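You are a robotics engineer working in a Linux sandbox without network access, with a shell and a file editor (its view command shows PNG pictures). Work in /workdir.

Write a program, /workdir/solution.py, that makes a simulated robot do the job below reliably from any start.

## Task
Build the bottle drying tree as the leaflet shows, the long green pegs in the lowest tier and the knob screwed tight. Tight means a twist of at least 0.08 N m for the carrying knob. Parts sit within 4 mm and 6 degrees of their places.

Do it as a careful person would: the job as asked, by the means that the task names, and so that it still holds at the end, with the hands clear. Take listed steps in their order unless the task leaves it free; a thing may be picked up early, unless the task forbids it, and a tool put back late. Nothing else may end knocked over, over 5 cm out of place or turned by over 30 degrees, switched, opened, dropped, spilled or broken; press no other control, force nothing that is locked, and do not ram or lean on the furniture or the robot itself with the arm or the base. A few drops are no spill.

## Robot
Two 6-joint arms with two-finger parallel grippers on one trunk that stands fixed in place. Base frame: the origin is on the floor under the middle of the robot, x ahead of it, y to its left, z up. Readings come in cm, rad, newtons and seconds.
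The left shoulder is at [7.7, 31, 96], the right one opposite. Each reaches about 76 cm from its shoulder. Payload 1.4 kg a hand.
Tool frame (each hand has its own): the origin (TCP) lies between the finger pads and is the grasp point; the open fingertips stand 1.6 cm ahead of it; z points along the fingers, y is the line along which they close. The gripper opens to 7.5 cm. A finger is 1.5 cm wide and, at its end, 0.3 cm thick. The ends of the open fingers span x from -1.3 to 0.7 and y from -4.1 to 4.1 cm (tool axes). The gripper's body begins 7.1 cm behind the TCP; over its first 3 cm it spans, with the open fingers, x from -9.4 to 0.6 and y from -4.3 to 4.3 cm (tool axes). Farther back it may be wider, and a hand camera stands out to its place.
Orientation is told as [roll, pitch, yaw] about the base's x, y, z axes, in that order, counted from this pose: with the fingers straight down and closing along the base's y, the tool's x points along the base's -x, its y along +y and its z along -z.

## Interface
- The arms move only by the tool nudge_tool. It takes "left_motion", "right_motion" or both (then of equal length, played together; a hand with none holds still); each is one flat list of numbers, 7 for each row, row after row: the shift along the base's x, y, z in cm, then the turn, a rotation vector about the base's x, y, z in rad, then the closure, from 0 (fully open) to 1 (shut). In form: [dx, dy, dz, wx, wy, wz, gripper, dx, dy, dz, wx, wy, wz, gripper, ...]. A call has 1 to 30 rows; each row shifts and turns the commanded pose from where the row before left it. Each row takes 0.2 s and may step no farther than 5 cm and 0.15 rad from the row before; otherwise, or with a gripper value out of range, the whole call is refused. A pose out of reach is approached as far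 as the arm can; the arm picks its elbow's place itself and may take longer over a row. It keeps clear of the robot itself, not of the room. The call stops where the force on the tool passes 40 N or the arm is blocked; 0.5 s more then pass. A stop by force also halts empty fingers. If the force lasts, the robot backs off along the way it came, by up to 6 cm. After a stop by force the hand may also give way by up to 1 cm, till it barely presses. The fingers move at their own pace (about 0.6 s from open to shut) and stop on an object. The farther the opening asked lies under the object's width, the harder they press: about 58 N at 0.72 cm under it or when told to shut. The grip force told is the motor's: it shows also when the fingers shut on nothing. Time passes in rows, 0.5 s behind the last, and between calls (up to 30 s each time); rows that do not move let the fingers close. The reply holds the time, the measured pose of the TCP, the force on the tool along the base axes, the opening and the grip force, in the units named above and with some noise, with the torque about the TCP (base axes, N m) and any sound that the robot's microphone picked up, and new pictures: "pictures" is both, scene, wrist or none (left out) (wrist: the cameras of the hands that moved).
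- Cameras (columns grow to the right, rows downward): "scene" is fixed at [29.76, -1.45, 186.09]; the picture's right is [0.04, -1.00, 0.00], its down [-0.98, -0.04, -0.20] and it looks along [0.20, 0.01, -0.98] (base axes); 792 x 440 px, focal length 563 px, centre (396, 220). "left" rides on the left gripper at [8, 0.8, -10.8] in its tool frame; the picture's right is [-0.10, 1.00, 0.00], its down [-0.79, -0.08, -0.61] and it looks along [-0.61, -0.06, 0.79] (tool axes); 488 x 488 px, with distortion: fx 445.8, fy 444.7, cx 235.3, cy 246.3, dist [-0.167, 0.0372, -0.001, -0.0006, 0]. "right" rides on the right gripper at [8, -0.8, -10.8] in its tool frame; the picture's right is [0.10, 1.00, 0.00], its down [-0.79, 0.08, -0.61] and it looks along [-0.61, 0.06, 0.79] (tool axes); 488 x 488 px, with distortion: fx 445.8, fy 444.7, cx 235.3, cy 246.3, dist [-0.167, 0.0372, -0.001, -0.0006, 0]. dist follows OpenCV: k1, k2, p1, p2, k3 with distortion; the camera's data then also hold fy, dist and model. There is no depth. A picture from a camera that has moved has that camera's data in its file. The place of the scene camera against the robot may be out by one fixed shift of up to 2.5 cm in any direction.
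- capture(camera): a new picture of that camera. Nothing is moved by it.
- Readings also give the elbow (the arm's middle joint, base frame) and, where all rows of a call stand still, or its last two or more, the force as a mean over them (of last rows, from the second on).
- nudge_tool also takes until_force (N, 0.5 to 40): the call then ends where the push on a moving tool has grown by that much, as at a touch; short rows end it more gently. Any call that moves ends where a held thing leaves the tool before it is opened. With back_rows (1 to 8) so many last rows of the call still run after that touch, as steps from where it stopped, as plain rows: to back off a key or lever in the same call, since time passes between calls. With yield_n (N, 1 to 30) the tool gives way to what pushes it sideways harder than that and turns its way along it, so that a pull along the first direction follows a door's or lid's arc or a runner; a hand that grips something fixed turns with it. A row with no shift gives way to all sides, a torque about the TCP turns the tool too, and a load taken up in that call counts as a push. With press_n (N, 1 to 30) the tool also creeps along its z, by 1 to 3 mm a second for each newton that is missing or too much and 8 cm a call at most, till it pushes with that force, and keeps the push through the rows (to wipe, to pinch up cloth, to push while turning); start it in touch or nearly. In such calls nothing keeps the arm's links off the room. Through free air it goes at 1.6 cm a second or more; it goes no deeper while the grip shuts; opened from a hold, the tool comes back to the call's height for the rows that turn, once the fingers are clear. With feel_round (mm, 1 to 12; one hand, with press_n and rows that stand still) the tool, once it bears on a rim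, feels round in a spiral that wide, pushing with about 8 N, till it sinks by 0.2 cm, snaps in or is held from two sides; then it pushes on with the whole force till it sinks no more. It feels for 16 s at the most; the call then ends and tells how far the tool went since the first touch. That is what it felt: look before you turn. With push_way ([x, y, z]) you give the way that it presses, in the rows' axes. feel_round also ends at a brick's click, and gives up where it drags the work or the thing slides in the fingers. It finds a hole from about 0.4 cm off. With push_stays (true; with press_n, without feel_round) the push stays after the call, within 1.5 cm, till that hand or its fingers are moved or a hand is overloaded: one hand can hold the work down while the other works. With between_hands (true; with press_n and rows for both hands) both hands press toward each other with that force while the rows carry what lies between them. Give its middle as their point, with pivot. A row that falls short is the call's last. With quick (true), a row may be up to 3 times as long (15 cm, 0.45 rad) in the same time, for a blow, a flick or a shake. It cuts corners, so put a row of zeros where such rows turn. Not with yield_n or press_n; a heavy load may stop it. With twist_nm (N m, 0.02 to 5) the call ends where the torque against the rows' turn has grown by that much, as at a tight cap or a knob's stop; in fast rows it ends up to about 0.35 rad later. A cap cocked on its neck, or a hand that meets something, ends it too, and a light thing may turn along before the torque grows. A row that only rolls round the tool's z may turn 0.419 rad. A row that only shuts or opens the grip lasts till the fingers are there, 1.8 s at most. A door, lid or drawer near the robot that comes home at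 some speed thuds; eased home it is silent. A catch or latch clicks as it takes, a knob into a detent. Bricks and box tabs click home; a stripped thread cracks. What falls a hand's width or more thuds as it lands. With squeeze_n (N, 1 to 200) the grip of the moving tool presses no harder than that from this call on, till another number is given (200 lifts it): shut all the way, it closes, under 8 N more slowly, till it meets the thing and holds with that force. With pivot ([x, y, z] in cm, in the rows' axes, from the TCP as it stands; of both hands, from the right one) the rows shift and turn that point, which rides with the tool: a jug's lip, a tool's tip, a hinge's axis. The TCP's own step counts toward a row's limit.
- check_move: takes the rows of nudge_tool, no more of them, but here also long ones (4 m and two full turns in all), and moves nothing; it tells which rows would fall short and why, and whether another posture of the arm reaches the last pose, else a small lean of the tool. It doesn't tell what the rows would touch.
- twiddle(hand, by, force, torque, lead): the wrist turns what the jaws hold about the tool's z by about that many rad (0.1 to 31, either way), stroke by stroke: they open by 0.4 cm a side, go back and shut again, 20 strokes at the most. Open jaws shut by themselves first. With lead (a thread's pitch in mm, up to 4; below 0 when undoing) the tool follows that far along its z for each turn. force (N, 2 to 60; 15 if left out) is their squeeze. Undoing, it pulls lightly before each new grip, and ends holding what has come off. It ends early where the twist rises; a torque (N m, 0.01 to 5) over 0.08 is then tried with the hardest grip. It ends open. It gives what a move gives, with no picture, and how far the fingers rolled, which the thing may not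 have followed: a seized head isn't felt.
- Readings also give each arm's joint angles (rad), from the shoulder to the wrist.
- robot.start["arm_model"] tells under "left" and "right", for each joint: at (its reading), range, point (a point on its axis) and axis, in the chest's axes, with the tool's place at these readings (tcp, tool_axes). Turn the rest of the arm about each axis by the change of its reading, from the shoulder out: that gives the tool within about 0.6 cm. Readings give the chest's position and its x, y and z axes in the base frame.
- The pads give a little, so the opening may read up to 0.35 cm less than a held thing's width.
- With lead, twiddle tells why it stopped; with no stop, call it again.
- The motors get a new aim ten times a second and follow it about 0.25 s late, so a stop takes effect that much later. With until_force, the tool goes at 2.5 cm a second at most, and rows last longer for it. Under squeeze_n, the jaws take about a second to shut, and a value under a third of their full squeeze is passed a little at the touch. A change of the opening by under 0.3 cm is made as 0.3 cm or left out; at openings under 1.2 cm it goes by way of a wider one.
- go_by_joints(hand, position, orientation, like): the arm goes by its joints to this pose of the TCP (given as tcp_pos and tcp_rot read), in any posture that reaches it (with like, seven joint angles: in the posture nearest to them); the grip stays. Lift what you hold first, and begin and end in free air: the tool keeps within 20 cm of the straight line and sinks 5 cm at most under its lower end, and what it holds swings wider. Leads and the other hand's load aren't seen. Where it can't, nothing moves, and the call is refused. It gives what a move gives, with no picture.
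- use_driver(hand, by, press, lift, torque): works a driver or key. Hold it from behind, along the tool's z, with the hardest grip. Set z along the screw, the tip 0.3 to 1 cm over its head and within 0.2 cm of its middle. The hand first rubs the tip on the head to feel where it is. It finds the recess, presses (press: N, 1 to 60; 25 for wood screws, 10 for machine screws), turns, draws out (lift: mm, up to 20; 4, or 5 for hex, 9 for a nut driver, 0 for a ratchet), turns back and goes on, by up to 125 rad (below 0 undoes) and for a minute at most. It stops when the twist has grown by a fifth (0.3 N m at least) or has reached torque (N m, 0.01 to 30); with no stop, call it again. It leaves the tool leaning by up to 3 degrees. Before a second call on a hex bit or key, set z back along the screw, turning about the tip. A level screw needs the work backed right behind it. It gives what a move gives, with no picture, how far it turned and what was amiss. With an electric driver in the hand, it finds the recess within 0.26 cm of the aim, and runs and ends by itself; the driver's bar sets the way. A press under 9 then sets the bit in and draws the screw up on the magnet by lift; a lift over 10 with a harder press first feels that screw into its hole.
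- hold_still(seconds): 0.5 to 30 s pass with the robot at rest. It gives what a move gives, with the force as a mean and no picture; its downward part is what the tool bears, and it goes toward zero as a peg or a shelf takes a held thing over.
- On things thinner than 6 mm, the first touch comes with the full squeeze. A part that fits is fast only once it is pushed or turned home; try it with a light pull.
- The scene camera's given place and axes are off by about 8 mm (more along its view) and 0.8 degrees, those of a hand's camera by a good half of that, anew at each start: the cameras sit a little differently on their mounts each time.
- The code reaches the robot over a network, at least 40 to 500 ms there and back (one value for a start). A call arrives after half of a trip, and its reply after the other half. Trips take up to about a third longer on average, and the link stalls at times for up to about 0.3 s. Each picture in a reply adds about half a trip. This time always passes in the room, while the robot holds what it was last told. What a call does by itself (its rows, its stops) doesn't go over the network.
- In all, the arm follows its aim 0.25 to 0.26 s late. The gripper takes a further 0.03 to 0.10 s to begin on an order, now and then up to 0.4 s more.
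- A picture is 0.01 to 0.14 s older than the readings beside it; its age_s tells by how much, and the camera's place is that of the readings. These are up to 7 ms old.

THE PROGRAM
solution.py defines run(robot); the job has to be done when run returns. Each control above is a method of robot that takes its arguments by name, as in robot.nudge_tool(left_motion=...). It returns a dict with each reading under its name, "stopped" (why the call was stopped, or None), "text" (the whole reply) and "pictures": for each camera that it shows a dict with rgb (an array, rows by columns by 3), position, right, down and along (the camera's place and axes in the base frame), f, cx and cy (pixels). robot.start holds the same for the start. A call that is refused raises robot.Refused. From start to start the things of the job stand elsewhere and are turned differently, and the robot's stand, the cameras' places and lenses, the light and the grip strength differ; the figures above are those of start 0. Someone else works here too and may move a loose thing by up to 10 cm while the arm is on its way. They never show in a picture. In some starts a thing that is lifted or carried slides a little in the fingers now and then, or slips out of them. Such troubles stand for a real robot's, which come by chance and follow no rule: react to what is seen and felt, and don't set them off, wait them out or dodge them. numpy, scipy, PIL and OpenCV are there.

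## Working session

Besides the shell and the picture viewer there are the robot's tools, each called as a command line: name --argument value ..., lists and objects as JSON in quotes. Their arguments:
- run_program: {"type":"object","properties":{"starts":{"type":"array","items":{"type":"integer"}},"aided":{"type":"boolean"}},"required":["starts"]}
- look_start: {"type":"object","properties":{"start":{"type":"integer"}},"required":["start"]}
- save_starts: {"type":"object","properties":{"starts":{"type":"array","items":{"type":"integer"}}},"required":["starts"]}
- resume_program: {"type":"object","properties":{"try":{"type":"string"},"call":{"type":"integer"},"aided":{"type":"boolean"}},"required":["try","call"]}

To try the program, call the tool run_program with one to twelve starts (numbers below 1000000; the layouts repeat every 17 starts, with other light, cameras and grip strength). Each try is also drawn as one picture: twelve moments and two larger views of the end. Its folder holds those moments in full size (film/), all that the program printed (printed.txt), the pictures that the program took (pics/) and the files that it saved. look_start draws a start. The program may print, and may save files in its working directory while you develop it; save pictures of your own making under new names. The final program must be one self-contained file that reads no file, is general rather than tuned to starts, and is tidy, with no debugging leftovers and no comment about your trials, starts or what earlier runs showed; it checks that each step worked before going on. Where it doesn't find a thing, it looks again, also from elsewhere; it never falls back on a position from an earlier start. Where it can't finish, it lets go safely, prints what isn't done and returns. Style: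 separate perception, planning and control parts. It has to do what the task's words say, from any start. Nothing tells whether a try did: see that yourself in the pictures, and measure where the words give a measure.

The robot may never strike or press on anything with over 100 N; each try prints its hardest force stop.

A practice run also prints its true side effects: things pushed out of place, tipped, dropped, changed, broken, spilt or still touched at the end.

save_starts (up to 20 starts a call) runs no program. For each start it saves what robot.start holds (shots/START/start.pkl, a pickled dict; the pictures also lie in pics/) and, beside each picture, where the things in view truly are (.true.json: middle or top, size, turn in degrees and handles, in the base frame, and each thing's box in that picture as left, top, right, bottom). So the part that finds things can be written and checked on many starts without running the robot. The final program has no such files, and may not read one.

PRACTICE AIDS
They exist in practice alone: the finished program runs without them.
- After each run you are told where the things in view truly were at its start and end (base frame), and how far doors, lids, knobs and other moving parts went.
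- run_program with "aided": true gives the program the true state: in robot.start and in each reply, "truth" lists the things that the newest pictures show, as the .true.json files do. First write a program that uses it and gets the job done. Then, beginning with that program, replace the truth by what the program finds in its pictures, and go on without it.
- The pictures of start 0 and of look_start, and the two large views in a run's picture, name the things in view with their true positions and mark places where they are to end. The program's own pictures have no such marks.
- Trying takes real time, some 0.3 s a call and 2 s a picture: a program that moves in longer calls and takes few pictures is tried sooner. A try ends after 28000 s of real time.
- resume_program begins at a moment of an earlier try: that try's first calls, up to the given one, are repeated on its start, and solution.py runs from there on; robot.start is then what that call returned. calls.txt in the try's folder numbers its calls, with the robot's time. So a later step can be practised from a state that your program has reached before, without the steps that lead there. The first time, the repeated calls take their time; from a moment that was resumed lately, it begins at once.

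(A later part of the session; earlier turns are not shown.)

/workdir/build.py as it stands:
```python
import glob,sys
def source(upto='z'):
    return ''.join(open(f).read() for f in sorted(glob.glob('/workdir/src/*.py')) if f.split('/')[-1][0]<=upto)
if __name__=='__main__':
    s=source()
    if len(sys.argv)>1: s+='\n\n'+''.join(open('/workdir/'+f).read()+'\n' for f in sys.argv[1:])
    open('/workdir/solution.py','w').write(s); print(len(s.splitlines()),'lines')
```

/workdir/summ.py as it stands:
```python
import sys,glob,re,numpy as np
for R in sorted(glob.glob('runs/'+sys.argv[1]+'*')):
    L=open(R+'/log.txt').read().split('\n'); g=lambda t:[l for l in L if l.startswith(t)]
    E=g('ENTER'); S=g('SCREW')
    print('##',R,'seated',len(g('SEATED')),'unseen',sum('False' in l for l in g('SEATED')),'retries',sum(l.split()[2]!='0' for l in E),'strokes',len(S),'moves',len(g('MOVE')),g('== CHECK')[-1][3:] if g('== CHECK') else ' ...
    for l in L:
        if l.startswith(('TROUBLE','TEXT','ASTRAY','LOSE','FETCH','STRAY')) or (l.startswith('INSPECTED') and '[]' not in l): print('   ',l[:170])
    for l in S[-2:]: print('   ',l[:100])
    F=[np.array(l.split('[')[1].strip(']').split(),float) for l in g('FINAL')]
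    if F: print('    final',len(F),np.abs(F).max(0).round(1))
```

View /workdir/start0/pics/000_scene.png

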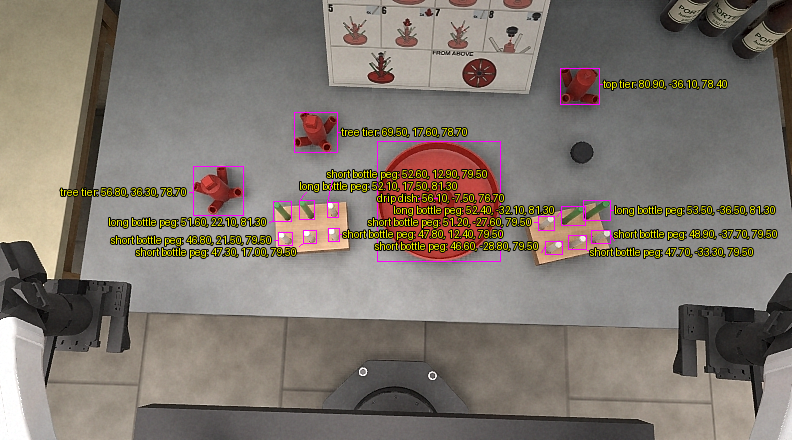

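```bash
cd /workdir && python3 summ.py 018; cat dry.py | head -80; cat t33.py; cat ov.py mont.py
```

```text
## runs/018_start18 seated 16 unseen 0 retries 0 strokes 30 moves 6 CHECKPOINT 736 step t=1801.4 cpu=82
    SCREW 0.74 twist 0.27 followed 25.9 1 0
    SCREW 0.65 twist 0.27 followed 63.4 2 0
    final 16 [0.3 0.2 1.  1.6 1.  1.1]
## runs/018_start19 seated 16 unseen 0 retries 0 strokes 30 moves 6 CHECKPOINT 742 step t=1921.1 cpu=84
    TROUBLE 200 the tier is not seen where it was
    LOSE 202 tier17 [77.73 36.61 73.84]
    SCREW 0.99 twist 0.23 followed 12.8 1 0
    SCREW 0.44 twist 0.24 followed 71.1 2 0
    final 16 [0.4 0.5 1.3 1.4 1.4 1.3]
## runs/018_start20 seated 16 unseen 0 retries 7 strokes 30 moves 4 CHECKPOINT 790 step t=1786.8 cpu=92
    TROUBLE 223 the green doesn't go in
    SCREW 0.39 twist 0.24 followed 20.5 1 0
    SCREW 0.01 twist 0.26 followed 64.8 2 0
    final 16 [0.4 0.4 1.  1.2 1.5 1.5]
## runs/018_start22 seated 16 unseen 0 retries 0 strokes 30 moves 6 CHECKPOINT 781 step t=2009.2 cpu=92
    TROUBLE 220 the tier has slid in the fingers
    TROUBLE 232 the tier is not seen where it was put down
    LOSE 234 tier15 [64.97 22.49 73.83]
    SCREW 0.52 twist 0.26 followed 23.1 1 0
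    SCREW 0.45 twist 0.21 followed 60.7 2 0
    final 16 [0.3 0.2 1.  1.4 1.2 1.1]
## runs/018_start24 seated 16 unseen 0 retries 2 strokes 30 moves 6 CHECKPOINT 790 step t=2139.1 cpu=93
    TROUBLE 349 the white is not seen where it was
    FETCH top_tier15 right 1.823461058540981 1.9
    LOSE 396 knob18 [ 62.47 -31.14  73.91]
    TROUBLE 443 the white has missed its seat
    SCREW 0.66 twist 0.2 followed 9.9 1 0
    SCREW 0.5 twist 0.19 followed 64.3 2 0
    final 16 [0.3 0.4 1.5 1.5 1.2 1.2]
## runs/018_start25 seated 0 unseen 0 retries 0 strokes 0 moves 0 CHECKPOINT 129 trouble t=368.8 cpu=25
    LOSE 51 rack8 [ 30.44 -54.88  73.88]
    TROUBLE 51 not found: rack
    LOSE 64 rack8 [ 30.47 -54.82  73.89]
    TROUBLE 64 not found: rack
    LOSE 77 rack8 [ 30.42 -54.73  73.89]
    TROUBLE 77 not found: rack
    LOSE 90 rack8 [ 30.43 -54.89  73.9 ]
    TROUBLE 90 not found: rack
    LOSE 103 rack8 [ 30.46 -54.82  73.9 ]
    TROUBLE 103 not found: rack
    LOSE 116 rack8 [ 30.44 -54.79  73.9 ]
    TROUBLE 116 not found: rack
    LOSE 129 rack8 [ 30.5  -54.98  73.91]
    TROUBLE 129 not found: rack
## runs/018_start26 seated 16 unseen 0 retries 0 strokes 30 moves 7 CHECKPOINT 786 step t=2050.5 cpu=93
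    TROUBLE 144 the green has missed its seat
    LOSE 149 dish0 [50.27  1.01 73.9 ]
    SCREW 0.79 twist 0.27 followed 5.7 1 0
    SCREW 0.51 twist 0.22 followed 61.2 2 0
    final 16 [0.2 0.3 1.  1.5 1.5 1.4]
## runs/018_start29 seated 16 unseen 0 retries 1 strokes 30 moves 4 CHECKPOINT 727 step t=1748.1 cpu=81
    SCREW 0.66 twist 0.24 followed -4.9 1 0
    SCREW 0.37 twist 0.3 followed -3.8 2 0
    final 16 [0.5 0.4 1.  1.3 1.3 1.9]
"""Kinematic dry run: no pictures, perfect arms; tests the planning logic."""
import build, json, sys, time
exec(build.source('z')); exec(open('hooks.py').read().split('_measure =')[0])
src=open('t22.py').read()
LOG=[]
def _log(*a):
    if a and a[0] in ('BRING','FETCH','MOVE','STROKE','TROUBLE'): LOG.append(' '.join(str(np.round(x,1)) if isinstance(x,(float,np.ndarray)) else str(x) for x in a))
def checkpoint(*a): pass
def layout(n):
    import os
    if os.path.exists('layouts.pkl'): return pickle.load(open('layouts.pkl','rb'))[n]
    L={}
    for k in range(17):
        st=pickle.load(open(f'shots/{k}/start.pkl','rb')); w=World(st); S=Stock(w); S.gather(Sight(w,w.scene_camera,st['pictures']['scene']))
        T=json.load(open(f'shots/{k}/pics/000_scene.true.json'))['things']; TT=[t for t in T if 'tier' in t['name']]
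        off=np.median([min((np.array(t['centre'][:2])-p.pose()[:2,3] for t in TT),key=np.linalg.norm) for p in w.of_kind('bare tier')],0)
        o=[({'drip dish':'dish','tree tier':'tier','top tier':'top tier'}[t['name']],*t['centre'][:2],np.radians(t['yaw'])) for t in T if 'peg' not in t['name'] and 'knob' not in t['name']]
        o+=[(p.kind,*(p.pose()[:2,3]+off),heading(p.pose())) for p in w.of_kind('rack','knob')]
        L[k]=o; print(k,[(a[0],round(a[1]),round(a[2])) for a in o if a[0] in('rack','knob')])
    pickle.dump(L,open('layouts.pkl','wb')); return L[n]
class FakeFit: sound=True; share=1
class FakeSight:
    class D(dict):
        def __missing__(s,k): return FakeFit
    fits=D()
    def measure(s,p): return True
    def find_turn(s,*a): pass
STAT={}
_route=Room.route
def route(self,goal):
    r=_route(self,goal)
    if r is None:
        import traceback; E=np.array([self.arm.posture(),goal]); LOG.append('TROUBLE x ROUTE '+'>'.join(f.name for f in traceback.extract_stack()[-4:-1])+f' {self.clearance(E)} {self.arm.tool(E)[:,:3,3].round().tolist()} {E[1]}')
    return r
Room.route=route
def follow(self,postures,free=True):
    arm=self.arm; P=np.array(postures); room=Room(arm.world,arm,arm.opening)
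    STAT['slack']=min(STAT.get('slack',9),room.slack(P).min()); STAT['rows']=STAT.get('rows',0)+len(P)+4
    if room.slack(P).min()<-0.02:
        import traceback; LOG.append('TROUBLE x SLACK '+'>'.join(f.name for f in traceback.extract_stack()[-5:-1])+str(P[room.slack(P).argmin()]))
    room.obstacles=next(a for a in arm.world.arms.values() if a is not arm).solids(); hand=len(room.balls[5])
    links=arm.base()@np.array(arm.chain.links(P)); C=np.concatenate([room.balls[k][:,:3]@links[k,:,:3,:3].swapaxes(1,2)+links[k,:,None,:3,3] for k in room.balls],1)
    n=len(room.radii)-(len(balls_of(arm.world.held_by(arm).shape.solids)) if arm.world.held_by(arm) else 0)
    STAT['apart']=min(STAT.get('apart',9),room.obstacles.clearance(C[:,:n],room.radii[:n],9).min())
    arm.reading=P[-1].copy(); arm.terms=arm.error_terms(arm.reading,arm.drive)
_wp=watching_post
def watching_post(world,arm,target,marks,other=None):
    q=_wp(world,arm,target,marks,other)
    if q is None: LOG.append('TROUBLE x NOPOST'); return q
    eye=(arm.tool(q)@arm.camera.local)[:3,3]; bl=sum((e.solids() for e in world.arms.values() if e is not arm),world.solids())
    STAT.setdefault('post',[]).append((np.linalg.norm(eye-target),bl.hide(marks+1.2*unit(eye-target),eye).mean(),abs(unit(eye-target)@unit(other-target))))
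    return q
def open_to(self,opening,squeeze=0):
    self.arm.opening=opening if opening else self.grips.width; return self.arm.opening
Hand.follow=follow; Hand.open_to=open_to; Rig.sight=lambda s,n: FakeSight()
Job.take_stock=lambda s: s.park(*s.hands)
def screw(s,knob):
    st=s.plan.stroke(knob)
    if st is None: raise Trouble('no stroke')
    _log('STROKE',np.degrees(st[1]))
Job.screw=screw
def make(n,seed=0):
    st=pickle.load(open(f'shots/{n}/start.pkl','rb'))
    class R: start=st
    job=Job(R); w=job.world; rng=np.random.default_rng(seed*100+n); free=list(w.kit); off=rng.uniform(-2,2,2)*(seed>0)
    L=layout(n); moved=rng.integers(len(L)) if seed else -1
    for i,(kind,x,y,yaw) in sorted(enumerate(L),key=lambda e:e[0]==moved):
        p=next(p for p in free if p.kind=={'dish':'bare dish','tier':'bare tier','top tier':'bare tier'}.get(kind,kind)); free.remove(p); p.kind=kind
        if seed and kind!='rack': yaw=rng.uniform(0,6.3)
        d=off
        if i==moved:
            for _ in range(50):
                a=rng.uniform(0,6.3); d=off+rng.uniform(5,10)*np.array([np.cos(a),np.sin(a)]); T=w.table.pose()@upright(x+d[0],y+d[1],0,yaw)
                if w.solids().clearance(carry(T,p.shape.outline(50*EZ)[0]),np.zeros(1)).min()>1.5 and 36<x+d[0]-p.shape.girth/2 and np.hypot(x+d[0]-6,abs(y+d[1])-30)<70: break
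            else: d=off
        p.attach(w.table,upright(x+d[0],y+d[1],0,yaw),0.0)
    for r in w.of_kind('rack'):
        P=sorted(w.on(r),key=lambda p:-p.pose()[0,3]//3*100-p.pose()[1,3]*np.sign(r.pose()[1,3]))
        for i,p in enumerate(P): p.kind='green' if i<2 else 'white'
    for a in w.arms.values(): a.errors[:]=0; a._moved_to(PARKED.copy())
import build, json, pickle, glob, sys, time
exec(build.source('z'))
from t30 import racks
np.set_printoptions(precision=2,suppress=True,linewidth=170)
ST={"bare dish": spins(0, 1), "rack": spins(np.pi, 15), "knob": spins(0, 1),"bare tier": spins(QUARTER, 6)}
out=[]
for d in sorted(glob.glob('shots/*'),key=lambda d:int(d.split('/')[1]))[int(sys.argv[1])::2]:
    st=pickle.load(open(d+'/start.pkl','rb')); t=json.load(open(d+'/pics/000_scene.true.json'))
    w=World(st); s=Sight(w,w.scene_camera,st['pictures']['scene']); t0=time.time()
    L=pickle.load(open('layouts.pkl','rb'))[int(d[6:])%17]
    for p in w.lost():
        if p.kind not in ST: continue
        turning=len(ST[p.kind])>1
        F=s.search(p.shape,ST[p.kind],spread_of(0.6,1.0,0.015,0.15 if turning else 0.001))
        T=[np.array(x[1:3]) for x in L if p.kind.split()[-1] in x[0]]
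        first=True
        for sure,frame,fit in F:
            true=min(np.linalg.norm(frame[:2,3]-q) for q in T)<5
            out.append((d[6:],p.kind,true,first,sure,fit.quality,fit.tint,fit.contrast(),fit.share,frame[:2,3].round().tolist())); first=False
        F=[f for f in F if min(np.linalg.norm(f[1][:2,3]-q) for q in T)<5]
        if F:
            p.attach(w.table,F[0][1],spread_of(4.0, 0.01, 0.002, 0.5 if turning else 0.001)); A=both(s.camera.pose()[:3,:3].T); s.measure(p,A@spread_of(0.6,1.0,0.015,0.15 if turning else 0.001)@A.T)
    if w.lost(): print(d,[p.kind for p in w.lost()],round(time.time()-t0,1),flush=True)
pickle.dump(out,open(f'v/s{sys.argv[1]}.pkl','wb'))
import sys,pickle,cv2,numpy as np
from mont import mont
def one(run,c,k=1,only=None,marks=True):
    im=cv2.imread(f'{run}/ov/{c:03d}.jpg'); M=pickle.load(open(f'{run}/ov/{c:03d}.pkl','rb')); hand=im.shape[0]==im.shape[1]
    im=(255*(im/255.)**0.75).astype(np.uint8); im=cv2.resize(im,None,fx=k,fy=k,interpolation=cv2.INTER_CUBIC); U=[]
    for n,ok,uv in M:
        if only and any(o in n for o in only): U.append(uv)
        for p in uv if marks else (): cv2.circle(im,tuple((((p+0.5)*k-0.5)*16).astype(int)),10 if k<2 else 14,(0,255,0) if ok else (255,128,0),-1,cv2.LINE_AA,4)
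    if U:
        U=np.vstack(U); a=np.maximum((U.min(0)-15)*k,0).astype(int); b=((U.max(0)+15)*k).astype(int); im=im[a[1]:b[1],a[0]:b[0]]
    return im[::-1,::-1].copy() if hand else im
if __name__=='__main__':
    import glob
    run=glob.glob('runs/'+sys.argv[1]+'*')[0]; k=float(sys.argv[2]); only=[a for a in sys.argv[3:] if not a.isdigit() and a!='-']; cs=[int(a) for a in sys.argv[3:] if a.isdigit()]
    ims=[one(run,c,k,only,'-' not in sys.argv) for c in cs]; mont(ims,max(1,min(len(ims),1650//max(i.shape[1] for i in ims))),'v/a.png',cs)
import cv2,sys,numpy as np
def mont(ims,cols,out,labels=None):
    h=max(i.shape[0] for i in ims); w=max(i.shape[1] for i in ims)
    rows=(len(ims)+cols-1)//cols
    M=np.zeros((rows*h,cols*w,3),np.uint8)
    for k,i in enumerate(ims):
        y,x=k//cols*h,k%cols*w
        M[y:y+i.shape[0],x:x+i.shape[1]]=i
        if labels: cv2.putText(M,str(labels[k]),(x+4,y+16),0,0.5,(0,255,255),1)
    cv2.imwrite(out,M)
if __name__=='__main__':
    fs=sys.argv[3:]
    ims=[cv2.imread(f) for f in fs]
    ims=[i[::-1,::-1].copy() if 'scene' not in f and 'film' not in f else i for i,f in zip(ims,fs)]
    mont(ims,int(sys.argv[2]),sys.argv[1],[f.split('/')[-1] for f in fs])
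```

```bash
cd /workdir && python3 - <<'E'
import glob,re,numpy as np,json
rows=[]
for R in sorted(glob.glob('runs/01[5-8]*')):
    L=[l for l in open(R+'/log.txt') if l.startswith(('ENTER','BOTTOM','TROUBLE','SEATED'))]
    for i,l in enumerate(L):
        if l.startswith('ENTER'):
            v=np.array(l.split('[')[1].split(']')[0].split(),float); nxt=L[i+1].split()[0] if i+1<len(L) else ''
            rows.append((R[5:],l.split()[1],np.hypot(*v[:2]),v[2],nxt))
for r in rows:
    if r[3]>-3.5 or r[2]>2.4: print(r[0],r[1],round(r[2],1),r[3],r[4],end=' | ')
print(len(rows))
for R in sorted(glob.glob('runs/022*')):
    T=json.loads(open(R+'/truth.txt').read().strip().split('\n')[-1].split(' ',1)[1])
    print(R,[l.split()[2:4]+[l.split('[')[1].split(']')[0].split()[:2]] for l in open(R+'/log.txt') if l.startswith('DROP')])
    print('   ',[(t['name'][:9],np.round(t['centre']).astype(int).tolist(),round(t['tilt'])) for t in T])
E
```

```text
015_start17 white6 1.9 -3.2 BOTTOM | 015_start21 green5 3.7 -2.45 ENTER | 015_start21 white13 1.2 -3.38 BOTTOM | 015_start21 top_tier17 1.2 -3.13 BOTTOM | 015_start21 knob18 0.9 -2.54 BOTTOM | 015_start23 green5 1.2 -3.08 BOTTOM | 015_start27 tier17 3.6 -0.64 ENTER | 015_start27 tier17 0.6 -3.21 BOTTOM | 015_start27 top_tier15 1.5 -3.29 BOTTOM | 015_start27 knob18 1.5 -2.35 BOTTOM | 018_start18 green11 2.1 -3.33 BOTTOM | 018_start18 knob18 0.7 -2.79 BOTTOM | 018_start19 tier17 1.9 -3.35 BOTTOM | 018_start19 knob18 0.4 -2.9 BOTTOM | 018_start20 green10 1.3 -1.95 ENTER | 018_start20 green10 1.3 -0.4 ENTER | 018_start20 green10 0.7 -2.15 ENTER | 018_start20 green10 0.7 -1.8 ENTER | 018_start20 green10 0.9 -1.85 TROUBLE | 018_start20 green10 0.7 -2.35 ENTER | 018_start20 green10 0.9 -3.12 BOTTOM | 018_start20 white7 2.0 -2.26 ENTER | 018_start20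 white7 1.9 -2.3 ENTER | 018_start20 white7 1.3 -2.62 BOTTOM | 018_start20 white13 2.6 -5.45 BOTTOM | 018_start20 white9 2.0 -3.18 BOTTOM | 018_start20 knob18 0.6 -2.76 BOTTOM | 018_start22 tier15 4.9 0.09 TROUBLE | 018_start22 knob18 0.5 -2.24 BOTTOM | 018_start24 green2 1.3 -3.35 BOTTOM | 018_start24 green13 2.4 -1.1 ENTER | 018_start24 green13 1.4 -1.34 ENTER | 018_start24 green13 1.8 -3.38 BOTTOM | 018_start24 white7 4.3 -2.51 BOTTOM | 018_start24 knob18 0.6 -3.23 BOTTOM | 018_start26 green4 3.7 -2.94 BOTTOM | 018_start26 knob18 0.7 -2.94 BOTTOM | 018_start29 white11 2.8 -2.38 ENTER | 018_start29 knob18 0.1 -2.72 BOTTOM | 172
runs/022_start102 [['green5', '0.52', ['52.29', '18.08']], ['tier16', '0.27', ['69.2', '18.31']], ['knob18', '0.57', ['66.58', '-35.58']]]
    [('drip dish', [53, -6, 77], 0), ('tree tier', [72, 26, 77], 116), ('long bott', [54, -36, 81], 0), ('long bott', [52, -32, 81], 0), ('long bott', [52, 20, 81], 0), ('long bott', [45, 8, 76], 104), ('tree tier', [53, -6, 82], 0), ('short bot', [49, -38, 80], 0), ('short bot', [48, -33, 80], 0), ('short bot', [47, -29, 80], 0), ('short bot', [51, -28, 80], 0), ('top tier', [81, -36, 78], 0), ('short bot', [47, 11, 80], 0), ('short bot', [47, 16, 80], 0), ('short bot', [47, 20, 80], 0), ('short bot', [52, 11, 80], 7)]
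runs/022_start122 [['green11', '0.19', ['51.82', '-23.94']], ['green9', '0.68', ['49.52', '-27.77']], ['green5', '0.73', ['49.31', '31.53']], ['tier17', '0.35', ['66.82', '31.41']], ['top_tier16', '0.17', ['76.46', '-16.28']]]
    [('drip dish', [51, 1, 77], 0), ('tree tier', [49, 17, 78], 102), ('long bott', [9, -11, 15], 90), ('long bott', [27, -25, 1], 90), ('long bott', [49, 34, 81], 5), ('long bott', [42, 21, 75], 90), ('tree tier', [51, 1, 82], 0), ('short bot', [45, -22, 80], 0), ('short bot', [46, -18, 80], 0), ('short bot', [48, -13, 80], 7), ('short bot', [52, -15, 80], 0), ('top tier', [83, -18, 77], 116), ('short bot', [46, 24, 80], 0), ('short bot', [45, 29, 80], 0), ('short bot', [44, 33, 80], 0), ('short bot', [51, 25, 80], 7)]
runs/022_start18 [['green4', '0.63', ['44.4', '-24.45']], ['green2', '0.19', ['41.91', '-28.4']], ['white6', '0.28', ['46.95', '-20.63']], ['white7', '0.08', ['42.92', '-17.98']], ['white5', '0.45', ['40.25', '-22.06']], ['white3', '0.59', ['37.94', '-25.75']], ['green13', '0.73', ['47.95', '32.27']], ['green11', '0.54', ['47.33', '27.81']], ['white9', '0.35', ['46.68', '22.82']], ['white14', '0.69', ['42.83', '32.84']], ['white12', '0.64', ['41.77', '28.37']], ['white10', '0.68', ['41.11', '23.84']], ['tier15', '0.26', ['72.66', '22.82']], ['top_tier17', '0.39', ['65.87', '-20.56']], ['knob18', '0.78', ['59.25', '-34.76']]]
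    [('drip dish', [50, 0, 77], 0), ('tree tier', [62, 25, 77], 116), ('long bott', [41, -20, 78], 90), ('long bott', [53, -20, 75], 90), ('long bott', [100, 48, 75], 90), ('long bott', [39, 11, 75], 90), ('tree tier', [50, 0, 82], 0), ('short bot', [33, -6, 1], 90), ('short bot', [37, -11, 75], 90), ('short bot', [44, -10, 75], 90), ('top tier', [54, -26, 77], 116), ('short bot', [50, 7, 76], 75), ('short bot', [54, 7, 76], 80), ('short bot', [54, 4, 75], 90), ('carrying ', [54, -3, 76], 0), ('peg block', [45, 28, 76], 0)]
runs/022_start29 [['green12', '0.76', ['49.7', '24.42']], ['green10', '0.75', ['48.08', '28.65']], ['white14', '0.35', ['51.8', '20.28']], ['white13', '0.44', ['47.21', '18.35']], ['white11', '0.77', ['45.27', '22.54']], ['white9', '0.1', ['43.3', '26.71']], ['green7', '0.9', ['46.52', '-32.98']], ['green5', '0.73', ['44.36', '-28.92']], ['white3', '0.53', ['42.15', '-24.96']], ['white6', '0.75', ['42.35', '-35.1']], ['white4', '0.15', ['40.06', '-31.01']], ['white2', '0.09', ['38.12', '-26.94']], ['tier17', '0.64', ['64.', '23.44']], ['top_tier15', '0.27', ['60.22', '-26.75']], ['knob18', '0.05', ['71.46', '-33.']]]
    [('drip dish', [50, -1, 77], 0), ('tree tier', [55, 4, 79], 0), ('long bott', [45, -21, 75], 90), ('long bott', [41, -16, 76], 104), ('long bott', [35, 8, 75], 90), ('tree tier', [50, -1, 82], 0), ('short bot', [44, -8, 75], 90), ('short bot', [43, -28, 78], 90), ('short bot', [38, -28, 80], 0), ('short bot', [37, -14, 75], 90), ('top tier', [55, -25, 78], 0), ('short bot', [41, 13, 75], 90), ('short bot', [43, 26, 80], 0), ('short bot', [44, 16, 75], 90), ('carrying ', [68, -32, 76], 90), ('peg block', [42, -30, 76], 0)]
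```

```bash
cd /workdir && sed -n 80,120p dry.py; cat t32.py | head -20; grep -h -B3 -A3 'STOPPED' runs/015_start17/log.txt | head -20; grep -h 'TROUBLE\|STOPPED' runs/01[1-7]*/log.txt | cut -c1-160 | head -20
```

```text
    for a in w.arms.values(): a.errors[:]=0; a._moved_to(PARKED.copy())
    return job
if __name__=='__main__':
    seed=int(sys.argv[1]); print_=print; print=lambda *a:None
    for n in map(int,sys.argv[2:]):
        LOG.clear(); STAT.clear(); t=time.process_time(); job=make(n,seed); job.inspect=lambda: None; job.build()
        print_(f"== {n}/{seed} tight={job.tight} moves={sum(l.startswith('MOVE') for l in LOG)} rows={STAT.get('rows')} slack={STAT.get('slack',0):.2f} home={job.world.dish.pose()[:2,3].round()} apart={STAT.get('apart',0):.1f} post={np.max(STAT.get('post',[[0]]),0)} cpu={time.process_time()-t:.0f}",
               [l for l in LOG if l.startswith(('FETCH','STROKE'))],'maxcost',max([float(l.split('(')[-1].split(')')[0]) if 0 else float(l.split('float64(')[1].split(')')[0]) for l in LOG if l.startswith('BRING') and 'float64' in l] or [0]),sorted(set(l.split(' ',2)[2] for l in LOG if l.startswith('TROUBLE'))),flush=True)
        open(f'dry/{seed}_{n}.txt','w').write('\n'.join(LOG))
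import build, json, pickle, glob, sys
exec(build.source('z'))
from mont import mont
def pic(f):
    d=json.load(open(f[:-4]+'.json')); d['rgb']=cv2.imread(f)[:,:,::-1]; return d
if __name__=='__main__':
    ims=[]
    for a in sys.argv[2:]:
        f=a if a.endswith('png') else f'shots/{a}/pics/000_scene.png'
        v=View(pic(f)); m=np.dstack([v.colour(c) for c in sys.argv[1].split(',')][::-1])*255
        im=v.rgb[:,:,::-1]
        if 'scene' in f: im,m=im[60:350,180:600],m[60:350,180:600]
        else: im,m=[cv2.resize(x[::-1,::-1],(290,290),interpolation=cv2.INTER_AREA) for x in (im,m)]
        ims.append(np.hstack([im,m.astype(np.uint8)]))
    mont(ims,2 if ims[0].shape[1]>600 else 3,'v/a.png',[a[-22:] for a in sys.argv[2:]])
def picture_of(R,c):
    caps=[int(l.split()[0]) for l in open(R+'/calls.txt') if 'capture' in l]
    fs=[f for f in sorted(glob.glob(R+'/pics/*.png'),key=lambda f:int(f.split('/')[-1].split('_')[0])) if '/000_' not in f]
    assert len(fs)==len(caps),(len(fs),len(caps))
    return fs[caps.index(c)]
BRING top tier (np.float64(0.24), 'top_tier15', 'right', 45)
   c370 top_tier15   ok  sh0.86 q0.85 t1.00 s1.5 mm[-0.7 -0.8  0.4] deg[-0.  -0.  -0.2]
REACH top_tier15 [ 2.74 -0.04  0.28]
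STOPPED 375 nudge_tool stopped in row 5 (right hand): the held thing left the tool; the commanded pose is now the measured one
TEXT 375 nudge_tool ['stopped in row 5 (right hand): the held thing left the tool; the commanded pose is now the measured one']
TROUBLE 375 the right arm was stopped: stopped in row 5 (right hand): the held thing left the tool; the commanded pose is now the measured one
== CHECKPOINT 375 trouble t=970.8 cpu=53
STOPPED 375 nudge_tool stopped in row 5 (right hand): the held thing left the tool; the commanded pose is now the measured one
TROUBLE 375 the right arm was stopped: stopped in row 5 (right hand): the held thing left the tool; the commanded pose is now the measured one
TROUBLE 396 not found: top tier
TROUBLE 415 not found: top tier
TROUBLE 434 not found: top tier
TROUBLE 453 not found: top tier
TROUBLE 472 not found: top tier
TROUBLE 491 not found: top tier
TROUBLE 699 the fingers shut to 3.8 cm on the knob
TROUBLE 706 the left arm has no free way
TROUBLE 706 the left arm has no free way
TROUBLE 706 the left arm has no free way
TROUBLE 706 the left arm has no free way
TROUBLE 706 the left arm has no free way
TROUBLE 706 the left arm has no free way
TROUBLE 89 the green has missed its seat
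STOPPED 96 nudge_tool stopped in row 6 (left hand): the held thing left the tool; the commanded pose is now the measured one
TROUBLE 96 the left arm was stopped: stopped in row 6 (left hand): the held thing left the tool; the commanded pose is now the measured one
TROUBLE 118 not found: green
TROUBLE 137 not found: green
```

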